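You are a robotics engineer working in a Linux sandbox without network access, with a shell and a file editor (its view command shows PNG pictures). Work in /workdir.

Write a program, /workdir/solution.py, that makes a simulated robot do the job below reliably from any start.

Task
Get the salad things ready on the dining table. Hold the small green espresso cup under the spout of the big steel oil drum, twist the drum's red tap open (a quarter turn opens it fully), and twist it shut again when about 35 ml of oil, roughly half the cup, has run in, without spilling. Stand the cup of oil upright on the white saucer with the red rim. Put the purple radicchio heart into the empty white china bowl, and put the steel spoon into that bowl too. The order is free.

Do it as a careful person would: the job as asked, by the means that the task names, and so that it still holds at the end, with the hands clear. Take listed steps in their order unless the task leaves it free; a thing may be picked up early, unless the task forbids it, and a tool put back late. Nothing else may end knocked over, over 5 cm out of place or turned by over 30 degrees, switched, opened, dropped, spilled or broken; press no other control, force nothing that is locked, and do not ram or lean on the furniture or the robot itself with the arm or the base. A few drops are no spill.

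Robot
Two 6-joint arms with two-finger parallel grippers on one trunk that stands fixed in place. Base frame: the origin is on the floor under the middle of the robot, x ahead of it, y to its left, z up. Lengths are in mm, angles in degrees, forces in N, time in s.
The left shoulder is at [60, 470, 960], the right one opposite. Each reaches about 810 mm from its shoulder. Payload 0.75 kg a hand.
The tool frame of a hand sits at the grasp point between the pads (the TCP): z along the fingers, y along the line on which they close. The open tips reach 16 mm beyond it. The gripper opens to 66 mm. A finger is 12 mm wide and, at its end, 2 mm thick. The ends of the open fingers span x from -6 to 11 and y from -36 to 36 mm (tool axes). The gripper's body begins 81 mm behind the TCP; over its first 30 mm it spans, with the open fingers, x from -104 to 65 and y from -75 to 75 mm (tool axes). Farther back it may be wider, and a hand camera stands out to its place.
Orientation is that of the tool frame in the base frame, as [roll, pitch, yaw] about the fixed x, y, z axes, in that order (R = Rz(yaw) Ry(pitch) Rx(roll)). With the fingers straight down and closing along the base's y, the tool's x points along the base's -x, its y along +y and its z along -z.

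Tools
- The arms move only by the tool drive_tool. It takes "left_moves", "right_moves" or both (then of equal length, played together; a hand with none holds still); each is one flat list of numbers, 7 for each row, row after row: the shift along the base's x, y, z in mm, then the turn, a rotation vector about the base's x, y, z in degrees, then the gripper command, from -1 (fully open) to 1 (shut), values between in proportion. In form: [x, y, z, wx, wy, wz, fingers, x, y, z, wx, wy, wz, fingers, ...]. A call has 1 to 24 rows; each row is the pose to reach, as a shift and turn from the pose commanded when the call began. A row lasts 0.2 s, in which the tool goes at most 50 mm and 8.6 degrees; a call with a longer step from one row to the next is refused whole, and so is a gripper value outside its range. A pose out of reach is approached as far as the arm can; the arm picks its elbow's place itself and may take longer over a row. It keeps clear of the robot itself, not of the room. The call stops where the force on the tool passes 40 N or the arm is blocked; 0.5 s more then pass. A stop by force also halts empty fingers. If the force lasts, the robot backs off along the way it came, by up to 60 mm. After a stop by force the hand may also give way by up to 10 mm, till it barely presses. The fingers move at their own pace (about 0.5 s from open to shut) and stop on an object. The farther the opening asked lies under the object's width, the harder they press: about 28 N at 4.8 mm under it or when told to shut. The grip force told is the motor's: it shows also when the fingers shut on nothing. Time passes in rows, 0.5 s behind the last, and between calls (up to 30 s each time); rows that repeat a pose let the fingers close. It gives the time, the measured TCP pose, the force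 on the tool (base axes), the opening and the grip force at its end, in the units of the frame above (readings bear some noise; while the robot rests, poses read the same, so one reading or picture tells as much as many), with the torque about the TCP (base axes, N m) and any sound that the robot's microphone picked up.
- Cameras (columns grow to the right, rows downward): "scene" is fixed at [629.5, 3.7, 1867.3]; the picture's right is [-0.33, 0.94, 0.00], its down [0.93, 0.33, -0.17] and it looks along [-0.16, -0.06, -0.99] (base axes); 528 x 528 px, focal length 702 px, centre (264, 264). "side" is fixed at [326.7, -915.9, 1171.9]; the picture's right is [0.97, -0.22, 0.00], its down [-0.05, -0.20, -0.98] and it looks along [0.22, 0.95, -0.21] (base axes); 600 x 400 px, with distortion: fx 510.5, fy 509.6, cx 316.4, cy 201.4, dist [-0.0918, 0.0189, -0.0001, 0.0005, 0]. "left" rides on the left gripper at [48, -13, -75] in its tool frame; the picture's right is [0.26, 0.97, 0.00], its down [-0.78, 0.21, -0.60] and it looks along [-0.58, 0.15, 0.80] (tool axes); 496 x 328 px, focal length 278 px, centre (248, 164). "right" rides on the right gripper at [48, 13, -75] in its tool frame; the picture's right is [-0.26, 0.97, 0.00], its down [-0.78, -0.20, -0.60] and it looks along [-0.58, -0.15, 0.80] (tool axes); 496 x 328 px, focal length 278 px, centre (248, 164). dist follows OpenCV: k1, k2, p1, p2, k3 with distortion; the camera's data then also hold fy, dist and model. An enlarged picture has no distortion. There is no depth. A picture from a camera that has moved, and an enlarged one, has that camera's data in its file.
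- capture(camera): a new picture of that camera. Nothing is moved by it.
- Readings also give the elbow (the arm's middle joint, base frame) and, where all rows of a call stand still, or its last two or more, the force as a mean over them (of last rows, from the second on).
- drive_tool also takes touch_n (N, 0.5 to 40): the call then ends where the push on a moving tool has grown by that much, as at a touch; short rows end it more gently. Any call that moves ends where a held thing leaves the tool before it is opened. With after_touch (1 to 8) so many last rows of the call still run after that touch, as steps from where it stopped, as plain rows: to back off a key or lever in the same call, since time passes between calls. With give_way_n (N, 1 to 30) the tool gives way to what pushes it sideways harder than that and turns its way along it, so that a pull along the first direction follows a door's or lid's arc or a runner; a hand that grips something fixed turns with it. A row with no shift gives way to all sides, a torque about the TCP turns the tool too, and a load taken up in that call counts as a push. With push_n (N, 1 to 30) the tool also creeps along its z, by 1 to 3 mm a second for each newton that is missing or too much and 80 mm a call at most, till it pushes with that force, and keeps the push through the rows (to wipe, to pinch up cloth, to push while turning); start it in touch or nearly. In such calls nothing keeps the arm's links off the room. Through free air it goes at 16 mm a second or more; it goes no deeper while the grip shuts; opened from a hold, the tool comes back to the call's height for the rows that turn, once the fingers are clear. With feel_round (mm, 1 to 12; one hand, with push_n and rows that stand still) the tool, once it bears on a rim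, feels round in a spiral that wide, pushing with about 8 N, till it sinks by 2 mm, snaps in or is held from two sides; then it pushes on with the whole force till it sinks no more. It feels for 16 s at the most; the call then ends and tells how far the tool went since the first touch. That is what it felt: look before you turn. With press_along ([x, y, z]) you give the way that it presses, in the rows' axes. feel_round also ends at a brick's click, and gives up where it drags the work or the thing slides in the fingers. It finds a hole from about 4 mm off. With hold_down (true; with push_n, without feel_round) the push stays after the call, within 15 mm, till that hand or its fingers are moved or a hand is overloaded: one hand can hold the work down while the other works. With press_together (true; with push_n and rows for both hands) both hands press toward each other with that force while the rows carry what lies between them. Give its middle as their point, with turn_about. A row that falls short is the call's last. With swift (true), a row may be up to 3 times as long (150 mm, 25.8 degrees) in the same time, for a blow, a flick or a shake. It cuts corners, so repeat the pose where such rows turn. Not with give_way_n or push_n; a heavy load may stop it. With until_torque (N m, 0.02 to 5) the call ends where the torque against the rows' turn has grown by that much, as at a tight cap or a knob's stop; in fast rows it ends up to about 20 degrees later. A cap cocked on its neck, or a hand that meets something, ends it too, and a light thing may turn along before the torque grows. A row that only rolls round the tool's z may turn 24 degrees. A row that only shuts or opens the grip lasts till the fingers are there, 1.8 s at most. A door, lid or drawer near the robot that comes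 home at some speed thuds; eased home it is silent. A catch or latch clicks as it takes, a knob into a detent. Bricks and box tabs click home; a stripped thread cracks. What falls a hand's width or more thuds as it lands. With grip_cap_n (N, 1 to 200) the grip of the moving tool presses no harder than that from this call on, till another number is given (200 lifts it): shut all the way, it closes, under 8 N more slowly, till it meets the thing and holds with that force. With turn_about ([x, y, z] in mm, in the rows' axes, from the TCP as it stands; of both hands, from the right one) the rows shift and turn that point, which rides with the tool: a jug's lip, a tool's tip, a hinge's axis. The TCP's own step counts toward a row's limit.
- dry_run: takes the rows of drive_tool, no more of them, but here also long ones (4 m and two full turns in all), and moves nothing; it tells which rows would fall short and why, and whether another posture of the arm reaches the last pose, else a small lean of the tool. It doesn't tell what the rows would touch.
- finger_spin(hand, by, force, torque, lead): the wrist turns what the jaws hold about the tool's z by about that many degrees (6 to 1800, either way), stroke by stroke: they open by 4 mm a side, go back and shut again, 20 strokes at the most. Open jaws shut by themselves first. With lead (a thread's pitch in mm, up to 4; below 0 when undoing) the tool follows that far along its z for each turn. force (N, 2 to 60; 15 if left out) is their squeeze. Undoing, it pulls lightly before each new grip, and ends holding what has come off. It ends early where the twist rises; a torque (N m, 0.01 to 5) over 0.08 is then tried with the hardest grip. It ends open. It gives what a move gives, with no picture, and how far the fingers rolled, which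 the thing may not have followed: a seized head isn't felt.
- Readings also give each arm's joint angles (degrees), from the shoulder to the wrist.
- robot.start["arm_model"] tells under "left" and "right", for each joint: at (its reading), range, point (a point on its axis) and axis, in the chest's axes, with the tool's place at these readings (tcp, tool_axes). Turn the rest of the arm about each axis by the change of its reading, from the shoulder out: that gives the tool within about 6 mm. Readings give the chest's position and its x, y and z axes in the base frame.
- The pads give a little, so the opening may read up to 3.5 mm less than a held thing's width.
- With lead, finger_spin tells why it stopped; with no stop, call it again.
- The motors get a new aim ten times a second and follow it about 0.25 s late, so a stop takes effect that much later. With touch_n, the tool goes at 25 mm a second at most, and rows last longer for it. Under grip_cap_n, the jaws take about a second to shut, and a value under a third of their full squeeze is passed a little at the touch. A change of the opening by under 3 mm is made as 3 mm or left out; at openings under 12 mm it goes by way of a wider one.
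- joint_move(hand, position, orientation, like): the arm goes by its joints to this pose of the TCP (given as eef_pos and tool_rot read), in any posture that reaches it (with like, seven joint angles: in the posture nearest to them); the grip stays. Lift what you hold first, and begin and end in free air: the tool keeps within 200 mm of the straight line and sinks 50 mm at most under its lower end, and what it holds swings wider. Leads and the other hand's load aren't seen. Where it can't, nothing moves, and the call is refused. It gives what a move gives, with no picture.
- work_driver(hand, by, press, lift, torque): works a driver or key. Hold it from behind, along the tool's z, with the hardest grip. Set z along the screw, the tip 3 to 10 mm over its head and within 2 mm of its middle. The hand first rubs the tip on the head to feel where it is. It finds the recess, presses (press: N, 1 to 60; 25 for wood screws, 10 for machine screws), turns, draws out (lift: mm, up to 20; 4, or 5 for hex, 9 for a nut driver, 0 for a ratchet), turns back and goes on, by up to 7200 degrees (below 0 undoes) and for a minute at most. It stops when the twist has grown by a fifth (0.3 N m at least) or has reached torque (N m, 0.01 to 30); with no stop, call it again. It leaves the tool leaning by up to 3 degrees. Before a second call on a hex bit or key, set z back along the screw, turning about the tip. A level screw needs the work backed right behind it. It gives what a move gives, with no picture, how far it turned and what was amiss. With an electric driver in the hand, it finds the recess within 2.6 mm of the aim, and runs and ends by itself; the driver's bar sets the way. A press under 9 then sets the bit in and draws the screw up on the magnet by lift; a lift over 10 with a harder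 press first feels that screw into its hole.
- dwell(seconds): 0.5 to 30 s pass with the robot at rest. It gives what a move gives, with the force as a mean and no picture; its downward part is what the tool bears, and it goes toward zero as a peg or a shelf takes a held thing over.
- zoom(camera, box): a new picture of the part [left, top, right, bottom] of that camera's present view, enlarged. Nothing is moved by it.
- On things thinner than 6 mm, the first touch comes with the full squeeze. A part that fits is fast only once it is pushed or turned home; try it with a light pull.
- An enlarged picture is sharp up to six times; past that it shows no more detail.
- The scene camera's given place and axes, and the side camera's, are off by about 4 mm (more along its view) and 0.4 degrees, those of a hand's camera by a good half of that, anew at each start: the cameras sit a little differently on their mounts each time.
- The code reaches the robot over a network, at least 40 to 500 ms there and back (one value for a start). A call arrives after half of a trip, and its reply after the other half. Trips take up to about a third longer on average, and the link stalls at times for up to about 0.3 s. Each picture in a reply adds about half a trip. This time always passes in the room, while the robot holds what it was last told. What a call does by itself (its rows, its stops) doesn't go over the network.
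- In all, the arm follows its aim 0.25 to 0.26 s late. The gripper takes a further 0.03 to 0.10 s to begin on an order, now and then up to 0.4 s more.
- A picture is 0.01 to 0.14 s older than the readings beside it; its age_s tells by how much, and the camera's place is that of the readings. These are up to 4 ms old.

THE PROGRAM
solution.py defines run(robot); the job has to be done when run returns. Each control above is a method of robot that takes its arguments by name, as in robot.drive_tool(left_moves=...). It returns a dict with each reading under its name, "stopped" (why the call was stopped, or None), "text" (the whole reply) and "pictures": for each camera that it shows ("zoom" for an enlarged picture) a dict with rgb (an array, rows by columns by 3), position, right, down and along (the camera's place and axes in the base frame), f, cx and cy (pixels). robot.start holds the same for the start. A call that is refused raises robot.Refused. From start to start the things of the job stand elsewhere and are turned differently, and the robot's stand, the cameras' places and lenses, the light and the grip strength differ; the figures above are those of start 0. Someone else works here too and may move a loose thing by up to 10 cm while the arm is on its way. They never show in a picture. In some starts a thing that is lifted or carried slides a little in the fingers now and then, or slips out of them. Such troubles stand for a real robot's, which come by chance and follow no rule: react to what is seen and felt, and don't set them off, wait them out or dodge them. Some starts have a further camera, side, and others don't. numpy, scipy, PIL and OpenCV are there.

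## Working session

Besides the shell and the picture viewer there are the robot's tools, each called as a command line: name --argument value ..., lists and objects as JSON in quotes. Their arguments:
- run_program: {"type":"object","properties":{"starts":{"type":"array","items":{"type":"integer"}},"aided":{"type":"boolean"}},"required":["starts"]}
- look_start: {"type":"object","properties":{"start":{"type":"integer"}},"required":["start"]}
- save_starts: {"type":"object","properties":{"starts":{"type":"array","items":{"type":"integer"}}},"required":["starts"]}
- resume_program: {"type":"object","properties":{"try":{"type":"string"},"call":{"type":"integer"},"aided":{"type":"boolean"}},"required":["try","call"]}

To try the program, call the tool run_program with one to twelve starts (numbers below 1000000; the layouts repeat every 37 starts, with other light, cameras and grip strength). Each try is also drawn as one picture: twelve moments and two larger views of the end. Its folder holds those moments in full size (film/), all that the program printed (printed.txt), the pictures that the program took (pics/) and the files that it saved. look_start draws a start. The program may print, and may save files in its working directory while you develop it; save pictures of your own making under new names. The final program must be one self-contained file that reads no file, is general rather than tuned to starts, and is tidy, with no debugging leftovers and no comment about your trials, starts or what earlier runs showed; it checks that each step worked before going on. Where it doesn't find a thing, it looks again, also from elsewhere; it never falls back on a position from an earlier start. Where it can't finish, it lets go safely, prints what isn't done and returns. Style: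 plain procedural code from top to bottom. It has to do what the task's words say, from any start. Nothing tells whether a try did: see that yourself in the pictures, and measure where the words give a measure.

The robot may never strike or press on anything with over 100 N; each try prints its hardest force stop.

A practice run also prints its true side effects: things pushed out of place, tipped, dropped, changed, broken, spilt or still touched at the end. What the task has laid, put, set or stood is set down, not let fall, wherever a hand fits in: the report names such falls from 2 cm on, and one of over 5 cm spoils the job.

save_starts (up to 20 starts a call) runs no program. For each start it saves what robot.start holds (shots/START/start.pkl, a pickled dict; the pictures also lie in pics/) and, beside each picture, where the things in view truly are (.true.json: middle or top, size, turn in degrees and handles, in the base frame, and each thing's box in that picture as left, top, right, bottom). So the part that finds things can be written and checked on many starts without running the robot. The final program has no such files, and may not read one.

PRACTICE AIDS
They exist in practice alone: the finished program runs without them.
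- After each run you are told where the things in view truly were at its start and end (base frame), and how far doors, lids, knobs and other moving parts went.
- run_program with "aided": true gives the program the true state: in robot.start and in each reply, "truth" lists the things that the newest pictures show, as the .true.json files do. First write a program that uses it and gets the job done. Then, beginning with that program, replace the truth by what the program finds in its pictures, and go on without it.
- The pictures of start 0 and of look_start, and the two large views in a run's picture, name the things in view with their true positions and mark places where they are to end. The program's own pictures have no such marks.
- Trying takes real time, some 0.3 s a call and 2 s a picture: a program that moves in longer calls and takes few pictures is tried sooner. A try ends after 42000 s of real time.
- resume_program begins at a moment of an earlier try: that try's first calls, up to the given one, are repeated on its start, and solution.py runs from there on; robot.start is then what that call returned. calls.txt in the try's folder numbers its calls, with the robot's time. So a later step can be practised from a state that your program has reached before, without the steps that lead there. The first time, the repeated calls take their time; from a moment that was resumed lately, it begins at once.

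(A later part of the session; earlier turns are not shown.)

```bash
cd /workdir && cat src/d_handle.py
```

```text
# Handling

NOTHING = np.zeros((0, 3))
LOOKOUTS = (("right", 45.0), ("right", 22.0), ("left", -48.0))
SPOON = np.vstack([SPOON_HEAD[::4] + [0, 0, 3], [[63, 0, -4]], np.linspace([26, 0, 6], [-94, 0, -7], 13)])

# The grip force, the least and the most opening of a good hold, and the shape that the hand then carries.
HOLDS = {"spoon": (20.0, 2.0, 16.0, SPOON), "radicchio": (6.0, 42.0, 64.5, RADICCHIO[::5]),
         "cup": (15.0, 46.0, 58.0, CUP_BODY[::3])}


def holding(hand):
    return len(arms[hand]["load"]) > 0


def find(robot, name):
    """Look for a thing where it last was, then all over the table: from above, and failing that from the hands."""
    last = things.pop(name, None)
    if last is not None and seen_from_above(robot, name, last):
        return
    free = [hand for hand in arms if not holding(hand)]
    for hand in free:
        park(robot, hand)
    if any(seen_from_above(robot, name, x) for x, _ in search_table(look(robot, "scene"), name)):
        return
    for hand, heading in [lookout for lookout in LOOKOUTS if lookout[0] in free]:
        travel(robot, hand, arm_joints(hand, SHOULDER[hand] + 430 * level(heading) + 50 * UP, tool_axes(heading, 90.0)))
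        picture = look(robot, hand)
        x, quality = next(search_table(picture, name))
        park(robot, hand)
        if seen_from_above(robot, name, x):
            return
        if quality > MODELS[name]["sure"]:
            things[name] = upright(x[:3], handle_yaw(picture, x) if name == "cup" else x[3])
            return
    raise Unfinished(f"the {name} was not found")


def carried(tcp, axes, before, after):
    """A tool pose moved along with a thing."""
    return placed(local(tcp, before), after), axes_of(after) @ axes_of(before).T @ axes


def back_away(robot, hand, by):
    tcp, axes = pose(hand)
    return move(robot, hand, tcp + by * way_out(axes), free=False)


def close_in(robot, hand, name, tcp, axes, views):
    """Look at a thing from each view, its place in the tool frame; gives the planned grasp as the arm must read it."""
    seen = things[name]
    travel(robot, hand, arm_joints(hand, tcp - axes @ views[0] + 45 * way_out(axes), axes))
    for view, reach in zip(views, (35.0, 15.0)):
        goal, goal_axes = carried(tcp, axes, things[name], seen)
        if not move(robot, hand, goal - goal_axes @ view, goal_axes, width=WIDE):
            return None
        seen, quality = find_near(look(robot, hand), MODELS[name], seen, reach)
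        if quality < 0.55:
            return None
    return carried(tcp, axes, things[name], seen)


def touch_down(robot, hand, depth):
    """Sink by up to depth until the hand, or what it holds, bears on something; then ease off."""
    tcp, axes = pose(hand)
    for sunk in np.arange(8.0, depth + 8.0, 6.0):
        before = arms[hand]["tcp"][2]
        moved = follow(robot, hand, line(hand, tcp - sunk * UP, axes, 3.0), free=False)
        if not moved or (sunk > 8 and arms[hand]["tcp"][2] > max(tcp[2] - sunk + 5.5, before - 2.5)):
            follow(robot, hand, [arms[hand]["joints"]] * 2, free=False)
            return True
    return False


def grip(robot, hand, name, tcp, axes):
    """Shut the fingers on a thing at a planned grasp; if the opening fits, it becomes the hand's load."""
    arm = arms[hand]
    force, least, most, shape = HOLDS[name]
    if not least < set_fingers(robot, hand, 0.0, 8, grip_cap_n=force) < most:
        return False
    arm.update(load=(placed(shape, things.pop(name)) - tcp) @ axes, held_gap=arm["gap"],
               bias=(arm["tcp"] - tcp, axes.T @ arm["axes"]))
    return True


def as_read(hand, tcp, axes):
    """What the arm must read to be at a true pose, going by what it read when it gripped its load."""
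    shift, twist = arms[hand]["bias"]
    return tcp + shift, axes @ twist


def still_held(hand):
    return arms[hand]["gap"] > 0.55 * arms[hand]["held_gap"]


def let_go(robot, hand, width=WIDE, by=70.0):
    set_fingers(robot, hand, width)
    arms[hand]["load"] = NOTHING
    back_away(robot, hand, by)


def put_down(robot, hand):
    """Set down what the hand still holds, where it is, and take the hand away."""
    if holding(hand) and still_held(hand):
        touch_down(robot, hand, 250.0)
    let_go(robot, hand)
    park(robot, hand)


# The spoon and the radicchio

SPOON_OPENING = 34.0
SPOON_VIEW = np.array([-65.0, 0.0, 85.0])


def radicchio_grasp():
    """The radicchio barely fits between the fingers, and it pops out unless their tips get past its middle."""
    radicchio = things["radicchio"]

    def grasp(heading, dip, roll, short, high):
        axes = tool_axes(heading, dip, roll)
        return radicchio[:3] - short[..., None] * axes[..., 2] + high[..., None] * UP, axes

    def cost(heading, dip, roll, short, high):
        tcp, axes = grasp(heading, dip, roll, short, high)
        width = 2 * length(axes[..., 1] @ axes_of(radicchio) * RADICCHIO_RADII)
        crowd = sum(crowding(spread(hand_points(WIDE), tcp - back * axes[..., 2], axes), ["radicchio"], 15.0)
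                    for back in (0, 50))
        return (crowd + strain("right", tcp - 0.5 * short[..., None] * axes[..., 2], axes)
                + 25 * np.maximum(width - 59.5, 0) ** 2 + 4 * short ** 2 + 4 * high ** 2 + 0.02 * (roll ** 2 + (dip - 60) ** 2))

    bearing = heading_of(radicchio[:3] - SHOULDER["right"])
    return grasp(*best_of(cost, [(bearing - 60, bearing + 60), (20, 80), (-40, 40), (0, 16), (0, 8)])[0])


def pick_radicchio(robot):
    tcp, axes = radicchio_grasp()
    goal = close_in(robot, "right", "radicchio", tcp, axes, [(-8, 0, 58), (-3, 0, 26)])
    return goal and move(robot, "right", *goal, step=8.0, free=False) and grip(robot, "right", "radicchio", tcp, axes)


def spoon_grasp():
    spoon = things["spoon"]

    def grasp(along, lean, sideways, flip):
        axes = euler("ZXY", spoon[3] + 180.0 * (flip > 0), sideways, 180 + lean)
        return placed([0, 0, 4], spoon) + along[..., None] * level(spoon[3]) - 5 * axes[..., 2], axes

    def cost(along, lean, sideways, flip):
        tcp, axes = grasp(along, lean, sideways, flip)
        return (crowding(spread(hand_points(SPOON_OPENING), tcp, axes), ["spoon"]) + strain("right", tcp + 30 * UP, axes)
                + strain("right", tcp + 10 * unit((tcp - SHOULDER["right"]) * [1, 1, 0]), axes)
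                + strain("right", tcp - axes @ SPOON_VIEW, axes) + (along + 4) ** 2 + 0.1 * lean ** 2 + 0.3 * sideways ** 2
                + 0.003 * np.abs(arm_joints("right", tcp, axes)[..., 6]) ** 2)

    return grasp(*best_of(cost, [(-30, 10), (-45, 45), (-35, 35), (-1, 1)])[0])


def pick_spoon(robot):
    """The fingertips go down to the table, and stay there as they close even if the hand leans to one side."""
    tcp, axes = spoon_grasp()
    goal = close_in(robot, "right", "spoon", tcp, axes, [SPOON_VIEW])
    return (goal and move(robot, "right", goal[0] + 35 * UP, goal[1], width=SPOON_OPENING)
            and move(robot, "right", goal[0] + 10 * UP, goal[1], step=10.0, free=False) and touch_down(robot, "right", 32.0)
            and move(robot, "right", pose("right")[0] - 9 * abs(axes[2, 1]) * UP, width=SPOON_OPENING - 18, free=False)
            and grip(robot, "right", "spoon", tcp, axes))


def place_in_bowl(name, width):
    """The pose that holds the load lowest in the bowl, its heavy end first, with the hand clear of everything."""
    load, bowl = arms["right"]["load"], things["bowl"]

    def release(heading, dip, roll, x, y, z):
        axes = tool_axes(heading, dip, roll)
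        return bowl[:3] + np.stack([x, y, z], -1) - axes @ load.mean(0), axes

    def cost(heading, dip, roll, x, y, z):
        tcp, axes = release(heading, dip, roll, x, y, z)
        held = spread(load, tcp, axes)
        return (4 * crowding(spread(hand_points(width), tcp, axes), room=13.0) + strain("right", *as_read("right", tcp, axes))
                + 20 * crowding(held, room=3.0) + 10 * crowding(held + 25 * way_out(axes)[:, None], room=5.0)
                + 0.1 * (x ** 2 + y ** 2) + 0.002 * roll ** 2 + 0.4 * (z + 54) ** 2 + 6 * z
                + 3 * held[:, :10, 2].mean(-1) * (name == "spoon"))

    bearing = heading_of(bowl[:3] - SHOULDER["right"])
    return release(*best_of(cost, [(bearing - 50, bearing + 50), (15, 90), (-170, 170), (-55, 55), (-55, 55), (-65, 15)])[0])


def lower_into_bowl(robot, name, width):
    """Carry the load over the bowl, make sure that the bowl is still there, and set the load down in it."""
    if not back_away(robot, "right", 60.0):
        return
    for _ in range(3):
        bowl = things["bowl"]
        tcp, axes = as_read("right", *place_in_bowl(name, width))
        if not (still_held("right") and travel(robot, "right", arm_joints("right", tcp + 85 * way_out(axes), axes))):
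            return
        find(robot, "bowl")
        if length(things["bowl"][:3] - bowl[:3]) < 8:
            move(robot, "right", tcp, axes, step=12.0, free=False)
            return
    raise Unfinished("the bowl did not stay in one place")


def lies_in_bowl(robot, name):
    find(robot, "bowl")
    bowl, model = things["bowl"], MODELS[name]
    picture = look(robot, "scene", bowl[:3], 170.0)
    slopes, sunk = ((10, 22, 34), 24) if name == "spoon" else ((0,), 40)
    guesses = [np.r_[bowl[:3] - sunk * UP, yaw, slope * level(yaw + 90)[:2]] for yaw in model["yaws"] for slope in slopes]
    x = search(picture, model, guesses, 70.0, 1.2, -UP)
    x, quality = fit(picture, model, x, x, [5, 5, 0.1, 10, 5, 5])
    if quality < 0.6 or length(placed(model["parts"][0][0].mean(0), x)[:2] - bowl[:2]) > 70:
        return False
    things[name] = x
    return True


def put_in_bowl(robot, name):
    pick, width = (pick_spoon, SPOON_OPENING) if name == "spoon" else (pick_radicchio, WIDE)
    for _ in range(5):
        find(robot, name)
        picked = pick(robot)
        if picked:
            lower_into_bowl(robot, name, width)
        let_go(robot, "right", width, 85.0)
        park(robot, "right")
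        if picked and lies_in_bowl(robot, name):
            return
    raise Unfinished(f"the {name} could not be held")
```

```bash
cd /workdir && cat src/e_oil.py src/f_run.py
```

```text
# The cup

CUP_DIP = 30.0
SKEWS = np.arange(-46.0, 47.0, 2.0)
UNDER_SPOUT = np.array([4.0, -8.0, -88.0])
SLIDE = 40.0


def cup_grasp(centre, skew=0.0, dip=CUP_DIP):
    """The left hand on a cup, pointing away from its shoulder or skewed from that."""
    heading = heading_of(centre - SHOULDER["left"]) + skew
    return centre + 14 * UP - 2 * level(heading), tool_axes(heading, dip)


def skew_costs(centre, skip=()):
    tcp, axes = cup_grasp(centre, SKEWS)
    crowd = sum(crowding(spread(hand_points(WIDE), tcp - back * axes[..., 2], axes), skip) for back in (0, 50))
    return crowd + strain("left", tcp, axes) + 0.05 * SKEWS ** 2


def take_cup(robot, tcp, axes):
    goal = close_in(robot, "left", "cup", tcp, axes, [(-8, 0, 60), (-3, 0, 28)])
    return goal and move(robot, "left", *goal, step=8.0, free=False) and grip(robot, "left", "cup", tcp, axes)


def turn_cup(robot, centre):
    """Take the cup from above, where its handle is less in the way, and turn it on the spot."""
    if take_cup(robot, *cup_grasp(centre, -35.0, 60.0)) and lift_cup(robot, 10.0):
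        move(robot, "left", *as_read("left", *cup_grasp(centre + 10 * UP, 30.0, 60.0)), step=10.0)
    put_down(robot, "left")


def pick_cup(robot):
    """Take the cup from the side, with its handle ahead of the fingers or between them."""
    for turns_left in (2, 1, 0):
        find(robot, "cup")
        cup = things["cup"]
        off = np.abs(wrap(cup[3] - heading_of(cup[:3] - SHOULDER["left"]) - SKEWS))
        plain = skew_costs(cup[:3], ["cup"])
        costs = plain + 3 * np.maximum(np.minimum(off - 42, 154 - off), 0) ** 2
        if costs.min() < plain.min() + 500 or not turns_left:
            return take_cup(robot, *cup_grasp(cup[:3], SKEWS[costs.argmin()]))
        turn_cup(robot, cup[:3])


def upright_at(q, tcp, cup_axis):
    """Joint angles near q, with its twist of the forearm, that hold the cup upright at a point."""
    def misses(change):
        at, axes = arm_pose("left", q + change * [1, 1, 0, 1, 0, 1, 1])
        return np.r_[at - tcp, 100 * (axes @ cup_axis)[:2], 0.15 * change]

    return q + least_squares(misses, np.zeros(7), max_nfev=8).x * [1, 1, 0, 1, 0, 1, 1]


def move_cup(robot, centre, skew=0.0):
    """Carry the cup to a place, in a line that bulges out round the tap as far as it must."""
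    arm = arms["left"]
    grasp = cup_grasp(centre, skew)
    tcp, axes = as_read("left", *grasp)
    change = arm_joints("left", *grasp) - arm["joints"]
    t = eased(int(max(length(tcp - arm["tcp"]) / 8, np.abs(change).max() / 4)) + 2)
    guesses = arm["joints"] + t * change
    points = np.vstack([hand_points(arm["gap"]), arm["load"]])
    lines = [arm["tcp"] + t * (tcp - arm["tcp"]) + np.sin(np.pi * t) * bulge * level(things["lever"][3])
             for bulge in (0, 30, 60, 90)]
    crowd = [crowding(spread(points, tcps - arm["bias"][0], arm_pose("left", guesses)[1]), room=8.0).max() for tcps in lines]
    tcps = lines[np.argmin(np.add(crowd, [0, 20, 30, 40]))]
    return follow(robot, "left", [upright_at(q, at, axes[2]) for q, at in zip(guesses, tcps)]) and still_held("left")


def lift_cup(robot, by):
    return move(robot, "left", pose("left")[0] + by * UP, step=8.0) and still_held("left")


def slide_cup(robot, by):
    swivel(robot, "left", arms["left"]["joints"], by * eased(9)[:, 0])
    return still_held("left")


def cup_offset(robot):
    """How far the cup's middle is from its place under the spout."""
    under = placed(UNDER_SPOUT + 3 * UP, things["lever"])
    cup = from_above(robot, "cup", under)
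    return np.inf if cup is None else length(cup[:2] - under[:2])


def stand_beside_spout(robot):
    """Standing the cup there sets it upright and tells the table's height; it is then located and gripped anew."""
    under = placed(UNDER_SPOUT, things["lever"])
    beside = under - 58 * level(heading_of(under - SHOULDER["left"]))
    if not (lift_cup(robot, 26.0) and move_cup(robot, beside + 26 * UP) and lift_cup(robot, -14.0)
            and touch_down(robot, "left", 36.0) and still_held("left")):
        return False
    set_fingers(robot, "left", WIDE)
    arms["left"]["load"] = NOTHING
    return seen_from_above(robot, "cup", beside) and grip(robot, "left", "cup", *cup_grasp(things["cup"][:3]))


def hold_under_spout(robot):
    """The spout is barely higher than the cup, so the cup is slid in from the front, just off the table."""
    out = placed(UNDER_SPOUT, things["lever"]) - SHOULDER["left"]
    front = SHOULDER["left"] + turn(-np.degrees(SLIDE / length(out[:2])) * UP) @ out
    standing = arms["left"]["tcp"][2]
    if not (lift_cup(robot, 8.0) and move_cup(robot, front + 6 * UP) and move_cup(robot, front + 3 * UP)):
        return False
    trim_height(robot, "left", standing + 2.0)
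    if slide_cup(robot, SLIDE) and cup_offset(robot) < 8:
        return True
    slide_cup(robot, -SLIDE)
    return False


# The tap

OIL_ML, MOST_AT_ONCE, USUAL_FLOW = 35.0, 15.0, 8.5
FORK, FORK_OPEN = 26.0, 38.0
OPEN_ANGLE = 36.0
PRESS = 15.0
WATCH = np.array([135.0, 95.0, 122.0])
CUP_INSIDE = np.array([[-22.0, 13.5], [-10.4, 22.0], [7.0, 23.9], [25.0, 24.9]])

oil = dict(ml=0.0, seconds=0.0)


def fork_pose(lever, slant, offset=(0.0, 0.0, 0.0)):
    """The right hand, camera on top, with its fingertips astride the lever or at an offset in the lever's frame."""
    skew, dip = slant
    axes = tool_axes(lever[3] + 180 + skew, dip, 180.0)
    tips = np.stack([36 - 0.22 * skew, -0.15 * skew, 0 * skew - 3], -1) + offset
    return placed(tips, lever) - 16 * axes[..., 2], axes


def fork_slant():
    """Skew and dip keep the right hand off the left one; as much of them as the arm's reach allows."""
    def cost(skew, dip):
        return strain("right", *fork_pose(things["lever"], (skew, dip), (-10, 0, 8))) - 10 * skew - 8 * dip

    return best_of(cost, [(0, 18), (15, 30)])[0]


def watch_pose(lever, slant):
    """The right hand with its camera looking past the lever at the cup's far wall."""
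    axes = tool_axes(lever[3] + 200 + slant[0] / 3, min(slant[1], 25.0), 180.0)
    return placed(WATCH, lever) - axes @ [48, 13, -75], axes


def unturned(lever):
    """A sighting of the lever with its known yaw, anchored where the fingers meet it."""
    yaw = things["lever"][3]
    return upright(placed([33, 0, 0], lever) - 33 * level(yaw), yaw)


def feel_lever(robot, slant):
    """The lever's place as the right arm reads it: seen from two places, and its top felt with the fingertips."""
    seen = things["lever"]
    for offset, reach in (((20, 25, 45), 35.0), ((0, 0, 34), 15.0)):
        move(robot, "right", *fork_pose(unturned(seen), slant, offset), step=12.0, width=54.0)
        picture = look(robot, "right")
        seen, quality = find_near(picture, MODELS["lever"], unturned(seen), reach)
        if quality < 0.55:
            return None
    move(robot, "right", *fork_pose(unturned(seen), slant, (0, 0, 34)), step=12.0)
    touched = set_fingers(robot, "right", 6.0, grip_cap_n=30.0) < 9 and touch_down(robot, "right", 42.0)
    tcp, axes = pose("right")
    guess = upright([*seen[:2], (tcp + axes @ [-6.5, 0, 16])[2] - 6], seen[3])
    lever = unturned(fit(picture, MODELS["lever"], seen, guess, [10, 10, 0.1, 10, 1, 1])[0])
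    move(robot, "right", tcp + 14 * UP, step=8.0, free=False)
    move(robot, "right", *fork_pose(lever, slant, (36, 6, 28)), step=12.0, width=FORK_OPEN)
    return lever if touched else None


def straddle(robot, lever, slant, angle):
    """Come in along the lever, which stands open by that angle, with a finger on either side of it."""
    aside = 40 * np.sin(np.radians(angle))
    for offset in ((36, aside + 6, 0), (0, aside, 0)):
        tcp, axes = fork_pose(lever, slant, offset)
        move(robot, "right", tcp, axes, step=10.0, width=FORK_OPEN)
        trim_height(robot, "right", tcp[2])
    return arms["right"]["joints"], aside


def press_shut(robot, q, stop, extra=PRESS):
    """Push the lever against its stop, which is expected at a sideways offset from q; gives the offset reached."""
    return swivel(robot, "right", q, [stop - 3, stop + extra / 2] + [stop + extra] * 2, FORK)


def withdraw(robot, lever, slant, q, stop):
    swivel(robot, "right", q, [stop - 4] * 3, FORK_OPEN)
    move(robot, "right", *fork_pose(lever, slant, (36, 6, 0)), step=10.0)
    move(robot, "right", *watch_pose(lever, slant), step=15.0, width=WIDE)


def twist_tap(robot, lever, slant, rows):
    """Feel the stop, then swing the lever open, hold it for so many rows and swing it shut, all in one call."""
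    q, _ = straddle(robot, lever, slant, 0.0)
    stop = press_shut(robot, q, 4.0)
    felt = stop < 4.0 + PRESS - 6
    if felt:
        tcp, axes = pose("right")
        arm = local(tcp + 16 * axes[:, 2], lever)[0] + 0.22 * slant[0]
        stroke = arm * np.tan(np.radians(OPEN_ANGLE)) + FORK - 8
        offsets = stop + np.r_[-4, -0.6 * stroke, [-stroke] * (rows + 1), -0.5 * stroke, -2, PRESS / 2, [PRESS] * 2]
        if swivel(robot, "right", q, offsets) < stop - 1.2:
            press_shut(robot, q, stop, 1.6 * PRESS)
    withdraw(robot, lever, slant, q, stop)
    return felt


def make_sure_shut(robot, lever, slant):
    """Check the lever from above and push it shut again if it stands open."""
    for attempt in range(4):
        seen = from_above(robot, "lever", things["lever"])
        angle = 0.0 if seen is None else wrap(seen[3] - things["lever"][3])
        if seen is not None and angle < 2.0:
            return
        q, aside = straddle(robot, lever, slant, angle)
        withdraw(robot, lever, slant, q, press_shut(robot, q, aside + 4, PRESS + 5 * attempt))
    raise Unfinished("the tap could not be shut")


def oil_in(picture, cup):
    """Millilitres in the cup, from the height at which its far wall turns from white to the oil's olive."""
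    heights = np.arange(-20.0, 22.0, 0.25)
    radii = np.interp(heights, *CUP_INSIDE.T)
    eye = local(picture["position"], cup)
    wall = radii[:, None, None] * level(heading_of(-eye) + np.arange(-70, 71, 2)) + heights[:, None, None] * UP
    at_rim = wall + (eye - wall) * (25.3 - wall[..., 2:]) / (eye[2] - wall[..., 2:])
    visible = length(at_rim[..., :2]) < 23
    visible = visible[6:] & visible[:-6]
    blue = np.log(sample(cv2.GaussianBlur(picture["rgb"][..., 2], (0, 0), 1.0), project(picture, placed(wall, cup))) + 10)
    score = np.sum(np.clip(blue[6:] - blue[:-6], -0.4, 0.4) * visible, 1) / np.maximum(visible.sum(1), 25)
    if score.max() < 0.2:
        return 0.0
    return float(np.pi * np.sum(radii[:score.argmax() + 3] ** 2) * 0.25 / 1000 + 3.5)


def measure_oil(robot, lever):
    cup = upright(placed(UNDER_SPOUT + 8 * UP, lever))
    for _ in range(3):
        picture = look(robot, "right", cup[:3] + 20 * UP, 50.0, look(robot, "right"))
        seen = find_near(picture, CUP_RIM, cup, 35.0)[0]
        seen, quality = fit(picture, CUP_RIM, seen, upright(seen[:3]), [10, 10, 10, 0.1, 6, 6], 0.3)
        if quality > 0.5:
            return oil_in(picture, seen)
        move(robot, "right", pose("right")[0] + 12 * level(lever[3] + 90) + 6 * UP, step=12.0)
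    raise Unfinished("the cup's inside could not be seen")


def draw_oil(robot, slant):
    """Let the oil in by brisk turns of the tap, each timed by what the earlier ones brought."""
    lever, flow = None, USUAL_FLOW
    for _ in range(10):
        if oil["ml"] > OIL_ML - 2.5 or oil["seconds"] > 9.0 or not still_held("left") or cup_offset(robot) > 12:
            return
        if lever is None:
            lever = feel_lever(robot, slant)
            continue
        if oil["seconds"]:
            flow = max(oil["ml"] / oil["seconds"], USUAL_FLOW / 2)
        rows = int(np.clip(round(min(OIL_ML - oil["ml"], MOST_AT_ONCE) / flow / 0.2) - 1, 1, 16))
        if not twist_tap(robot, lever, slant, rows):
            lever = None
            continue
        oil["seconds"] += 0.2 * (rows + 1)
        make_sure_shut(robot, lever, slant)
        oil["ml"] = measure_oil(robot, lever)


def work_tap(robot):
    """With the cup under the spout, bring the right hand to the tap, draw the oil, and take hand and cup away again."""
    slant = fork_slant()
    try:
        swing_to(robot, "right", arm_joints("right", arm_pose("right", PARKED)[0] + [60, 120, 0], tool_axes(30.0, 25.0, 180.0)))
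        travel(robot, "right", arm_joints("right", *fork_pose(things["lever"], slant, (40, 40, 60))))
        draw_oil(robot, slant)
    finally:
        back_away(robot, "right", 90.0)
        swing_to(robot, "right", PARKED)
        slide_cup(robot, -SLIDE)


def fill_cup(robot):
    for _ in range(4):
        find(robot, "lever")
        if pick_cup(robot) and stand_beside_spout(robot) and hold_under_spout(robot):
            work_tap(robot)
        if oil["ml"] > OIL_ML - 5:
            return
        put_down(robot, "left")
    raise Unfinished(f"about {oil['ml']:.0f} ml ran in")


def set_on_saucer(robot):
    """Carry the cup over the saucer, centre it there by what the scene camera shows of both, and set it down."""
    if not lift_cup(robot, 22.0):
        return
    for _ in range(5):
        over = things["saucer"][:3] + 39 * UP
        skew = SKEWS[skew_costs(over - 18 * UP).argmin()]
        if not move_cup(robot, over, skew):
            return
        find(robot, "saucer")
        cup = from_above(robot, "cup", over)
        cup = over if cup is None else cup[:3]
        if length(things["saucer"][:2] - cup[:2]) < 5:
            lift_cup(robot, -6.0)
            return
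        arms["left"]["bias"][0][:2] = (pose("left")[0] - cup_grasp(cup, skew)[0])[:2]
    raise Unfinished("the cup could not be centred over the saucer")


def stands_on_saucer(robot):
    find(robot, "saucer")
    return (seen_from_above(robot, "cup", things["saucer"][:3] + 21 * UP)
            and length(things["cup"][:2] - things["saucer"][:2]) < 14)


def serve_cup(robot):
    for _ in range(4):
        find(robot, "saucer")
        if holding("left") or pick_cup(robot):
            set_on_saucer(robot)
        put_down(robot, "left")
        if stands_on_saucer(robot):
            return
    raise Unfinished("it could not be held")


# The job

def get_ready(robot):
    for hand in SHOULDER:
        arms[hand] = dict(width=WIDE, load=NOTHING)
    take_readings(robot.start)
    for hand in arms:
        swing_to(robot, hand, PARKED)


def survey(robot, names):
    """Note where these things stand now; one that is missing is looked for again by the step that needs it."""
    for name in names:
        try:
            find(robot, name)
        except Unfinished:
            continue


def attempt(robot, failure, step, *arguments):
    try:
        step(robot, *arguments)
    except (Unfinished, robot.Refused) as reason:
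        print(f"Not done: {failure} ({reason}).")
        for hand in arms:
            if holding(hand):
                put_down(robot, hand)
            park(robot, hand)


def run(robot):
    get_ready(robot)
    survey(robot, MODELS)
    attempt(robot, "the spoon is not in the bowl", put_in_bowl, "spoon")
    survey(robot, ["saucer", "cup"])
    attempt(robot, "the radicchio is not in the bowl", put_in_bowl, "radicchio")
    survey(robot, ["saucer"])
    attempt(robot, "the cup is not half full of oil", fill_cup)
    attempt(robot, "the cup is not on the saucer", serve_cup)
```

```bash
cd /workdir && cat src/b_vision.py && cat wrap.py && cat mk.sh
```

```text
# Seeing

def solid_of(profile):
    return np.vstack([ring(radius, z) for radius, z in profile])


def rounded_box(xs, half_width, half_height):
    return np.vstack([grid((xs[0] + a, xs[1] - a), (b - half_width, half_width - b), (c - half_height, half_height - c))
                      for a, b, c in 1.5 * (1 - np.eye(3))])


CUP_BODY = solid_of([(16.5, -26), (24.3, -10.4), (26.2, 7), (27.4, 24.5), (26.3, 26)])
CUP_MOUTH = ring(24.8, 25.3)
RADICCHIO_RADII = np.array([37.0, 29.5, 27.0])
RADICCHIO = solid_of([(np.cos(a), np.sin(a)) for a in np.linspace(-1.5, 1.5, 13)]) * RADICCHIO_RADII
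SPOON_HEAD = ring(1, 0) * [31.5, 19.5, 0] + [63, 0, 5]
SPOON_HANDLE = np.array([[x, side * half, z] for side in (-1, 1)
                         for x, half, z in ((-94, 2, -7), (-88, 6, -6), (-26, 4.5, -1), (26, 2.7, 6))])
LEVER = rounded_box((-6, 53), 6, 6)
DRUM = np.vstack([grid((-330, -60), (-135, 135), (-114, -64)), ring(131, 250) - [193, 0, 0]])

# For each thing: the height of its origin, the shade that sets it off, the yaws to try, the share of its outline
# that must be seen, how far its yaw and tilt may be fitted, and its convex parts. A part's sign says whether it has
# more or less of that shade than what is around it.
MODELS = {
    "lever": dict(z=TABLE + 114, shade="red", yaws=range(140, 310, 6), sure=0.8, loose=(10, 1), parts=[(LEVER, 1)]),
    "bowl": dict(z=TABLE + 74, shade="light", yaws=[0], sure=0.6, loose=(0.1, 3), slack=2.0,
                 parts=[(ring(95, 0), 1), (ring(100, 0), -1)]),
    "saucer": dict(z=TABLE + 13, shade="red", yaws=[0], sure=0.6, loose=(0.1, 3),
                   parts=[(ring(55.5, 0), 1), (ring(51, 0), -1)]),
    "radicchio": dict(z=TABLE + 26, shade="purple", yaws=range(0, 180, 20), sure=0.7, loose=(1, 0.1), slack=2.0,
                      parts=[(RADICCHIO, 1)]),
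    "cup": dict(z=TABLE + 26, shade="green", yaws=[0], sure=0.6, loose=(0.1, 4), parts=[(CUP_BODY, 1), (CUP_MOUTH, -1)]),
    "spoon": dict(z=TABLE + 9, shade="any", yaws=range(0, 360, 3), sure=0.72, loose=(10, 2),
                  parts=[(SPOON_HEAD, 1), (SPOON_HANDLE, 1)]),
}
CUP_RIM = dict(shade="green", loose=(0.1, 6), slack=0.7, parts=[(CUP_MOUTH, -1), (ring(27.6, 24.8), 1)])


def project(picture, points):
    d = points - picture["position"]
    depth = np.maximum(d @ picture["along"], 1.0)
    return (picture["cx"] + 1j * picture["cy"]) + picture["f"] * (d @ picture["right"] + 1j * (d @ picture["down"])) / depth


def sample(image, pixels):
    """An image's values at pixels, which are given as column + 1j * row."""
    at = np.atleast_2d(pixels - 0.5 - 0.5j).astype(np.complex64)
    return cv2.remap(image.astype(np.float32), at.real, at.imag, cv2.INTER_LINEAR).reshape(pixels.shape + image.shape[2:])


def hull_of(pixels):
    return cv2.convexHull(np.c_[pixels.real, pixels.imag].astype(np.float32), returnPoints=False)[:, 0]


def behind(picture, points, margin=0.0):
    """The pixels that a convex body covers; the margin is an angle in radians."""
    pixels = project(picture, points)
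    corners = pixels[hull_of(pixels)]
    free = np.ones(picture["rgb"].shape[:2], np.uint8)
    cv2.fillConvexPoly(free, np.clip(np.c_[corners.real, corners.imag], -9999, 9999).astype(np.int32), 0)
    return cv2.distanceTransform(free, cv2.DIST_L2, 3) <= margin * picture["f"]


def facing(picture, centre, radius, grain, along=None):
    """The picture redrawn around a point, at grain mm a pixel, looking at that point or along a given direction."""
    along = unit(centre - picture["position"]) if along is None else along
    right = unit(picture["right"] - along * (picture["right"] @ along))
    size = int(2 * radius / grain)
    view = dict(position=picture["position"], along=along, right=right, down=np.cross(along, right),
                f=(centre - picture["position"]) @ along / grain, cx=0.0, cy=0.0)
    middle = size * (0.5 + 0.5j) - project(view, centre)
    view.update(cx=middle.real, cy=middle.imag)
    rows, columns = np.mgrid[:size, :size] + 0.5
    rays = along * view["f"] + (columns - view["cx"])[..., None] * right + (rows - view["cy"])[..., None] * view["down"]
    source = project(picture, picture["position"] + rays)
    blur = max(0.5 * picture["f"] / view["f"], 0.4)
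    view["rgb"] = sample(cv2.GaussianBlur(picture["rgb"].astype(np.float32), (0, 0), blur), source)
    view["seen"] = cv2.erode(sample(picture["seen"], source), np.ones((5, 5))) > 0.99
    return view


def redness(rgb):
    """Well above zero for red, well below for green, near zero for wood, cloth, china and steel."""
    return (rgb @ [1.0, -2.0, 1.0]) / (cv2.GaussianBlur(rgb.sum(-1), (0, 0), 6.0) + 30.0)


def purpleness(rgb):
    return np.clip(np.minimum(rgb @ [1.0, -1.0, 0.0], rgb @ [0.5, -2.5, 2.0]) / (rgb.sum(-1) + 60.0), 0.0, 0.07) * 12


def edges(view, shade, blur):
    """Edge strength, up to 1, and direction as complex numbers; for any shade the direction is doubled."""
    rgb = view["rgb"]
    layers = {"red": 6 * redness(rgb), "green": 9 * np.maximum(-redness(rgb), -0.02), "purple": purpleness(rgb),
              "light": 2 * np.log(rgb.mean(-1) + 20), "any": np.log(rgb + 20)}[shade]
    down, right = np.gradient(np.atleast_3d(cv2.GaussianBlur(layers, (0, 0), blur)), axis=(0, 1))
    slope = (right + 1j * down) * blur / 0.12
    slope = (slope ** 2).sum(-1) if shade == "any" else slope[..., 0] * np.abs(slope[..., 0])
    return view["seen"] * slope / (np.abs(slope) + 1)


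def contour(view, model, x, count=60):
    """Points of the model's outline in its own frame, with their normals in the picture and the edges they expect."""
    points, normals, signs = [], [], []
    for part, sign in model["parts"]:
        corners = part[hull_of(project(view, placed(part, x)))]
        corners = np.vstack([corners, corners[:1]])
        sides = np.diff(project(view, placed(corners, x)))
        run = np.r_[0, np.cumsum(np.abs(sides))]
        at = (np.arange(count) + 0.5) * run[-1] / count
        points.append(np.stack([np.interp(at, run, column) for column in corners.T], -1))
        normals.append(np.exp(1j * np.angle(-1j * sides))[np.searchsorted(run, at) - 1])
        signs.append(np.full(count, -sign))
    normals = np.concatenate(normals)
    return np.vstack(points), normals, normals ** 2 if model["shade"] == "any" else normals * np.concatenate(signs)


def size_of(model):
    return max(length(part).max() for part, _ in model["parts"])


def search(picture, model, guesses, reach, grain, along=None):
    """Slide the outline of each guessed pose across the picture by up to reach; the pose that fits best."""
    view = facing(picture, guesses[0][:3], reach + size_of(model) + 10, grain, along)
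    field = edges(view, model["shade"], 1.0).astype(np.complex64)
    half = int(1.2 * size_of(model) / grain) + 2
    rows, columns = np.indices(field.shape)
    best = (-1.0, guesses[0])
    for x in guesses:
        points, _, expected = contour(view, model, x)
        origin = project(view, x[:3])
        offsets = project(view, placed(points, x)) - origin
        kernel = np.zeros((2 * half + 1,) * 2, np.complex64)
        np.add.at(kernel, tuple(half - np.round([offsets.imag, offsets.real]).astype(int).clip(-half, half)), expected.conj())
        shifts = (columns + 1j * rows + 0.5 + 0.5j - origin) * ((x[:3] - view["position"]) @ view["along"]) / view["f"]
        scores = np.where(np.abs(shifts) <= reach, fftconvolve(field, kernel, "same").real / len(points), -1)
        shift = shifts.flat[scores.argmax()]
        if scores.max() > best[0]:
            best = (scores.max(), np.r_[x[:3] + shift.real * view["right"] + shift.imag * view["down"], x[3:]])
    return best[1]


def fit(picture, model, x, guess, doubt, grain=0.5):
    """Draw the outline onto the nearest edges; gives the pose and the share of the outline that edges confirm."""
    view = facing(picture, x[:3], size_of(model) + 15, grain)
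    field = edges(view, model["shade"], 1.4)
    slack = model.get("slack", 1.0)
    for reach in (4.0, 2.5, 1.5, 1.2):
        points, normals, expected = contour(view, model, x)
        offsets = np.arange(-reach * slack, reach * slack + 0.01, 0.1) / grain
        pixels = project(view, placed(points, x))[:, None] + offsets * normals[:, None]
        found = sample(np.dstack([field.real, field.imag]), pixels) @ [1, 1j]
        strength = (found * expected.conj()[:, None]).real
        weights = np.maximum(strength / (1.001 - np.abs(found)), 0) ** 3 + 1e-9
        targets = (pixels * weights).sum(1) / weights.sum(1)
        clear = strength.max(1) > 0.25

        def residuals(trial):
            off = ((project(view, placed(points, trial)) - targets) / normals).real * grain / (0.3 * reach * slack)
            return np.r_[clear * np.sign(off) * np.sqrt(np.log1p(off ** 2)), (trial - guess) / doubt]

        x = least_squares(residuals, x, x_scale=doubt, max_nfev=12).x
    seen = sample(view["seen"], project(view, placed(points, x))) > 0.5
    return x, clear.sum() / max(seen.sum(), 0.45 * len(seen))


def find_on_table(picture, name, centre, reach, grain):
    """An upright thing at the height of a point and within reach of it, in a picture from above."""
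    model = MODELS[name]
    guesses = [upright(centre[:3], yaw) for yaw in model["yaws"]]
    x = search(picture, model, guesses, reach, grain, -UP)
    return fit(picture, model, x, x, [5, 5, 0.1, 10, 0.1, 0.1])


def find_near(picture, model, guess, reach):
    """A thing that a hand camera sees near where it is expected; a shiny one shows no true size, so its height is kept."""
    yaw, tilt = model["loose"]
    shiny = model["shade"] == "any"
    turns = range(-3 * int(yaw / 3), int(yaw) + 1, 3)
    sight = unit(guess[:3] - picture["position"])
    depths = [0] if shiny else reach / 5 * np.array([0, -1, 1, -2, 2, -3, 3])
    guesses = [guess + np.r_[sight * depth, by, 0, 0] for depth in depths for by in turns]
    x = search(picture, model, guesses, reach, 1.2, -UP if shiny else None)
    return fit(picture, model, x, np.r_[x[:4], guess[4:]], [10, 10, 0.1 if shiny else 10, yaw, tilt, tilt])


def handle_yaw(picture, cup):
    yaws = np.arange(0.0, 360.0, 3.0)
    points = np.stack([cup[:3] + radius * level(yaws) + z * UP for radius, z in ((38, 18), (42, 16), (46, 12))])
    view = facing(picture, cup[:3], 60.0, 0.7)
    return yaws[sample(redness(view["rgb"]), project(view, points)).sum(0).argmin()]


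def look(robot, camera, centre=None, radius=None, whole=None):
    """A new picture, or an enlarged one of a ball of space in a whole picture; what the hands cover is unseen."""
    if centre is None:
        picture = robot.capture(camera=camera)["pictures"][camera]
    else:
        whole = whole or robot.start["pictures"][camera]
        rows, columns = whole["rgb"].shape[:2]
        half = min(whole["f"] * radius / ((centre - whole["position"]) @ whole["along"]), rows / 2, columns / 2)
        middle = project(whole, centre)
        middle = np.clip([middle.real, middle.imag], half, [columns - half, rows - half])
        picture = robot.zoom(camera=camera, box=np.r_[middle - half, middle + half].astype(int).tolist())["pictures"]["zoom"]
    picture = {key: np.asarray(picture[key]) for key in ("rgb", "position", "right", "down", "along", "f", "cx", "cy")}
    if camera == "scene":
        parts = [spread(part, *pose(hand)) for hand in arms for part in hand_parts(arms[hand]["gap"])]
        covers = [behind(picture, part, 0.006) for part in parts if centre is None or part[:, 2].max() > centre[2]]
    else:
        covers = [behind(picture, spread(part, *pose(camera)), 0.03) for part in hand_parts(arms[camera]["gap"])[:2]]
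    picture["seen"] = ~np.any(covers, 0)
    return picture


def table_space():
    """Corners of the space over the table in front of the drum; until the tap is found, of all the arms can reach."""
    if "lever" in things:
        return placed(grid((-70, 310), (-250, 480), (-114, -60)), things["lever"])
    return grid((250, 900), (-350, 350), (TABLE, TABLE + 120))


def search_table(picture, name):
    """Places of a thing in a picture of the table, the likeliest first, each with its quality."""
    taken = [placed(DRUM if other == "lever" else MODELS[other]["parts"][0][0], things[other]) for other in things]
    seen = picture["seen"] & behind(picture, table_space())
    middle = np.r_[table_space().mean(0)[:2], MODELS[name]["z"]]
    for _ in range(3):
        seen &= ~np.any([behind(picture, points, 0.005) for points in taken], 0)
        x, quality = find_on_table(dict(picture, seen=seen), name, middle, 400.0, 1.6)
        taken = [placed(MODELS[name]["parts"][0][0], x)]
        yield x, quality


def from_above(robot, name, guess):
    """A thing's pose, if the scene camera shows it near a guess."""
    size = size_of(MODELS[name])
    picture = look(robot, "scene", guess[:3], 1.7 * size + 10)
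    x, quality = find_on_table(picture, name, guess, 0.7 * size, 1.0)
    if quality < MODELS[name]["sure"]:
        return None
    return upright(x[:3], handle_yaw(picture, x) if name == "cup" else x[3])


def seen_from_above(robot, name, guess):
    x = from_above(robot, name, guess)
    if x is not None:
        things[name] = x
    return x is not None


# ---- development wrapper ----
import traceback, time as _time
from PIL import Image
np.set_printoptions(precision=1,suppress=True,linewidth=220)
NAMES={'cup':'espresso cup','saucer':'saucer','radicchio':'radicchio heart','bowl':'china bowl','spoon':'spoon','lever':'oil tap'}
D={'n':0,'t':0,'T':{},'k':0}
def true_pose(n):
    t=D['T'].get(NAMES[n])
    if t is None: return None
    c=np.array(t['centre'],float); yaw=t.get('yaw',0)
    if n=='cup': c=c-11*level(yaw)
    if n=='saucer': c[2]=803
    if n=='bowl': c[2]=864
    if n=='radicchio': yaw+=90
    if n=='lever': c=np.array([*t['pivot'][:2],904.]); yaw=225+t['now']
    return np.r_[c,wrap(yaw),t.get('tilt',0),0]
def say(*a):
    with open('log.txt','a') as f: print(f"[{D['n']} {D['t']:.0f}s]",*a,file=f)
class Proxy:
    def __init__(s,r): s.r=r; s.start=D['start']=r.start; s.Refused=r.Refused; s.note(r.start)
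    def note(s,rep):
        D['t']=rep.get('clock',D['t'])
        if 'left_force' in rep: D['rep']=rep
        for t in rep.get('truth') or []: D['T'][t['name']]=t
    def __getattr__(s,k):
        def f(**kw):
            D['n']+=1; rep=getattr(s.r,k)(**kw); s.note(rep)
            if rep.get('stopped'): say('STOPPED',k,rep['stopped'])
            for key in rep:
                if 'sound' in key and rep[key]: say('SOUND',rep[key])
            return rep
        return f
def overlay(tag,p,model,x,size=260):
    rad=size_of(model)+20
    v=facing(p,x[:3],rad,2*rad/size); im=np.clip(v['rgb'],0,255).astype(np.uint8); im[~v['seen']]=im[~v['seen']]//2+np.uint8([0,0,70])
    for a in project(v,placed(contour(v,model,x)[0],x)): cv2.circle(im,(int(a.real),int(a.imag)),1,(0,255,255),-1)
    D['k']+=1; Image.fromarray(cv2.resize(im,(size,size))).save(f"o{D['n']:03d}_{D['k']:02d}_{tag}.png")
def hook(name,after):
    f=globals()[name]
    def g(*a,**k):
        r=f(*a,**k); after(r,*a,**k); return r
    globals()[name]=g
def diff(x,n):
    t=true_pose(n)
    return '' if t is None else f'true {t[:5]} err {x[:3]-t[:3]}'
def _near(r,p,m,*a,**k):
    n=([n for n in MODELS if MODELS[n] is m]+['cup'])[0]; say('near',n,r[0],f'q{r[1]:.2f}',diff(r[0],n)); overlay(n,p,m,r[0])
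hook('find_near',_near)
def _table(r,p,n,c,reach,grain):
    if reach<400 or r[1]<.5: say('top',n,r[0][:4],f'q{r[1]:.2f}',diff(r[0],n))
    if reach<400 and r[1]<.8: overlay('top'+n,p,MODELS[n],r[0])
hook('find_on_table',_table)
def hdr(axes): return Rotation.from_matrix(axes).as_euler('ZYZ',degrees=True)-[0,90,0]
def _follow(r,robot,hand,path,*a,**k):
    t,R=arm_pose(hand,path[-1]); A=arms[hand]
    say(' ',hand[0],len(path),'at',A['tcp'],hdr(A['axes']).round(),'err',A['tcp']-t,f"rot {length(turn_of(A['axes']@R.T)):.1f} gap {A['gap']:.1f}",'q',A['joints'].round()[[0,1,3,4,5,6]],'F',np.round(D['rep'][hand+'_force']),'sag',A['sag'][[1,3]],'' if r else 'STOP')
hook('follow',_follow)
hook('grip',lambda r,robot,hand,n,*a: say('grip',n,r,arms[hand]['gap'],'bias',arms[hand].get('bias',[0])[0]))
hook('touch_down',lambda r,*a: say('touch',r))
hook('lies_in_bowl',lambda r,robot,n: say('in bowl',n,r,things.get(n),D['T'].get(NAMES[n])))
hook('stands_on_saucer',lambda r,robot: say('on saucer',r,things.get('cup'),D['T'].get(NAMES['cup'])))
hook('fork_slant',lambda r: say('slant',r))
def _oil(r,p,cup):
    e=local(p['position'],cup)-25*UP
    say('OIL',round(r,1),cup,f'elev {np.degrees(np.arctan2(e[2],length(e[:2]))):.0f}',D['T'].get(NAMES['cup'])); overlay('oil',p,CUP_RIM,cup,400); keep('oil',p)
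hook('oil_in',_oil)
hook('twist_tap',lambda r,robot,lv,sl,h: say('twist',h,r))
hook('feel_lever',lambda r,*a: say('felt',r,'scene',things['lever'],'true',true_pose('lever')))
hook('cup_offset',lambda r,*a: say('cup offset',round(r,1)))
def _swivel(r,robot,hand,q,offs,*a):
    A=arms[hand]; say('  swivel',hand[0],np.array(offs),f'-> {r:.1f}','at',A['tcp'],f"gap {A['gap']:.1f}",'dq',(A['joints']-q).round(2).tolist(),'F',np.round(D['rep'][hand+'_force']),'tap',(D['T'].get('oil tap') or {}).get('now'),(D['T'].get('oil tap') or {}).get('pivot'))
hook('swivel',_swivel)
_run=run
def run(robot):
    try: (globals().get('trial') or _run)(Proxy(robot))
    except Exception: say(traceback.format_exc()); print('CRASH',traceback.format_exc()[-300:])
    say('end')
import pickle
def dump(tag):
    pickle.dump((arms,things,D['start'],oil),open(f"state_{D['n']:03d}_{tag}.pkl",'wb'))
def restore(robot,path):
    import glob
    f=glob.glob('/workdir/runs/'+path+'*.pkl')[0]
    a,t,s,o=pickle.load(open(f,'rb')); oil.update(o); arms.update(a); things.update(t); robot.start=D['start']=s; D['n']=int(f.split('state_')[1][:3])
for _n in ('survey','put_in_bowl','pick_cup','stand_beside_spout','hold_under_spout','work_tap','fill_cup','feel_lever','measure_oil'):
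    if _n in globals(): hook(_n,lambda r,*a,_n=_n,**k: dump(_n))
def keep(tag,p):
    pickle.dump((p,dict(D['T']),dict(things),{h:dict(arms[h]) for h in arms}),open(f"k{D['n']:03d}_{tag}.pkl",'wb'))
#!/bin/sh
# mk.sh [trial.py]  -> solution.py with the development wrapper
cat src/*.py wrap.py $1 > solution.py && python -c "import solution"
```

```bash
cd /workdir && ./mk.sh && python -c "import solution; print('ok')"
```

```text
ok
```

run_program --starts '[3,10,15,26]' --aided true

```text
start 3: the program ran to its end; ended at 385 s after 214 calls; force stops 0; side effects: none; picture: runs/026_start3/film.png
truly, at the start (base frame, mm): espresso cup middle [531.0, 134.0, 816.0], turned 135.0 degrees; saucer middle [432.0, 53.0, 797.0], turned -125.0 degrees; radicchio heart middle [672.0, -69.0, 816.0], turned 102.0 degrees; china bowl middle [771.0, -219.0, 829.0], turned 135.0 degrees; spoon middle [557.0, -47.0, 799.0], turned 50.0 degrees; oil tap middle [662.0, 54.0, 904.0], turned to 0.0 degrees (shut 0.0, open 90.0)
truly, at the end (base frame, mm): espresso cup middle [436.0, 59.0, 824.0], turned 96.0 degrees; saucer middle [432.0, 53.0, 797.0], turned -125.0 degrees; radicchio heart middle [755.0, -242.0, 823.0], turned 80.0 degrees; china bowl middle [767.0, -222.0, 829.0], turned 135.0 degrees; spoon middle [770.0, -176.0, 846.0], turned -66.0 degrees
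truly, parts that move: oil tap turns from 0 (shut) to 90 (open) degrees: 0 at the start, 0 to 11.3 on the way, 0.7 at the end

start 10: the program ran to its end; ended at 697 s after 410 calls; force stops 10, the hardest at 40 N; side effects: my cup tipped; spilled 21 ml, which were soaked up; oil drum was pushed out of place; picture: runs/026_start10/film.png
truly, at the start (base frame, mm): espresso cup middle [460.0, 205.0, 816.0], turned 135.0 degrees; saucer middle [379.0, 65.0, 797.0], turned -64.0 degrees; radicchio heart middle [658.0, 35.0, 816.0], turned 135.0 degrees; china bowl middle [700.0, -148.0, 829.0], turned 135.0 degrees; spoon middle [487.0, 2.0, 799.0], turned 53.0 degrees; oil tap middle [592.0, 125.0, 904.0], turned to 0.0 degrees (shut 0.0, open 90.0)
truly, at the end (base frame, mm): espresso cup middle [646.0, 117.0, 825.0], turned 119.0 degrees; saucer middle [379.0, 65.0, 797.0], turned -64.0 degrees; radicchio heart middle [666.0, -139.0, 828.0], turned 85.0 degrees; china bowl middle [697.0, -156.0, 829.0], turned 130.0 degrees; spoon middle [699.0, -198.0, 844.0], turned 75.0 degrees
truly, parts that move: oil tap turns from 0 (shut) to 90 (open) degrees: 0 at the start, 0 to 7.5 on the way, 0 at the end
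Not done: the cup is not half full of oil (the cup was not found).
Not done: the cup is not on the saucer (the cup was not found).

start 15: the program ran to its end; ended at 302 s after 183 calls; force stops 0; side effects: none; picture: runs/026_start15/film.png
truly, at the start (base frame, mm): espresso cup middle [460.0, 98.0, 816.0], turned -127.0 degrees; saucer middle [354.0, 24.0, 797.0], turned 148.0 degrees; radicchio heart middle [658.0, -35.0, 816.0], turned 135.0 degrees; china bowl middle [700.0, -219.0, 829.0], turned 135.0 degrees; spoon middle [461.0, -23.0, 799.0], turned -134.0 degrees; oil tap middle [592.0, 54.0, 904.0], turned to 0.0 degrees (shut 0.0, open 90.0)
truly, at the end (base frame, mm): espresso cup middle [360.0, 11.0, 824.0], turned -91.0 degrees; saucer middle [354.0, 24.0, 797.0], turned 148.0 degrees; radicchio heart middle [666.0, -228.0, 830.0], turned 108.0 degrees; china bowl middle [697.0, -225.0, 829.0], turned 138.0 degrees; spoon middle [747.0, -244.0, 846.0], turned 176.0 degrees; oil drum middle [718.0, 181.0, 1032.0], turned -44.0 degrees
truly, parts that move: oil tap turns from 0 (shut) to 90 (open) degrees: 0 at the start, 0 to 0 on the way, -0 at the end

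start 26: the program ran to its end; ended at 372 s after 185 calls; force stops 0; side effects: none; picture: runs/026_start26/film.png
truly, at the start (base frame, mm): espresso cup middle [517.0, 118.0, 816.0], turned -31.0 degrees; saucer middle [453.0, 28.0, 797.0], turned 135.0 degrees; radicchio heart middle [673.0, -61.0, 816.0], turned -149.0 degrees; china bowl middle [771.0, -219.0, 829.0], turned 135.0 degrees; spoon middle [569.0, -17.0, 799.0], turned 54.0 degrees
truly, at the end (base frame, mm): espresso cup middle [459.0, 16.0, 824.0], turned -59.0 degrees; saucer middle [453.0, 28.0, 797.0], turned 135.0 degrees; radicchio heart middle [783.0, -272.0, 829.0], turned -83.0 degrees; china bowl middle [767.0, -240.0, 829.0], turned 144.0 degrees; spoon middle [736.0, -207.0, 845.0], turned -68.0 degrees
truly, parts that move: oil tap turns from 0 (shut) to 90 (open) degrees: 0 at the start, 0 to 0 on the way, -0 at the end
```

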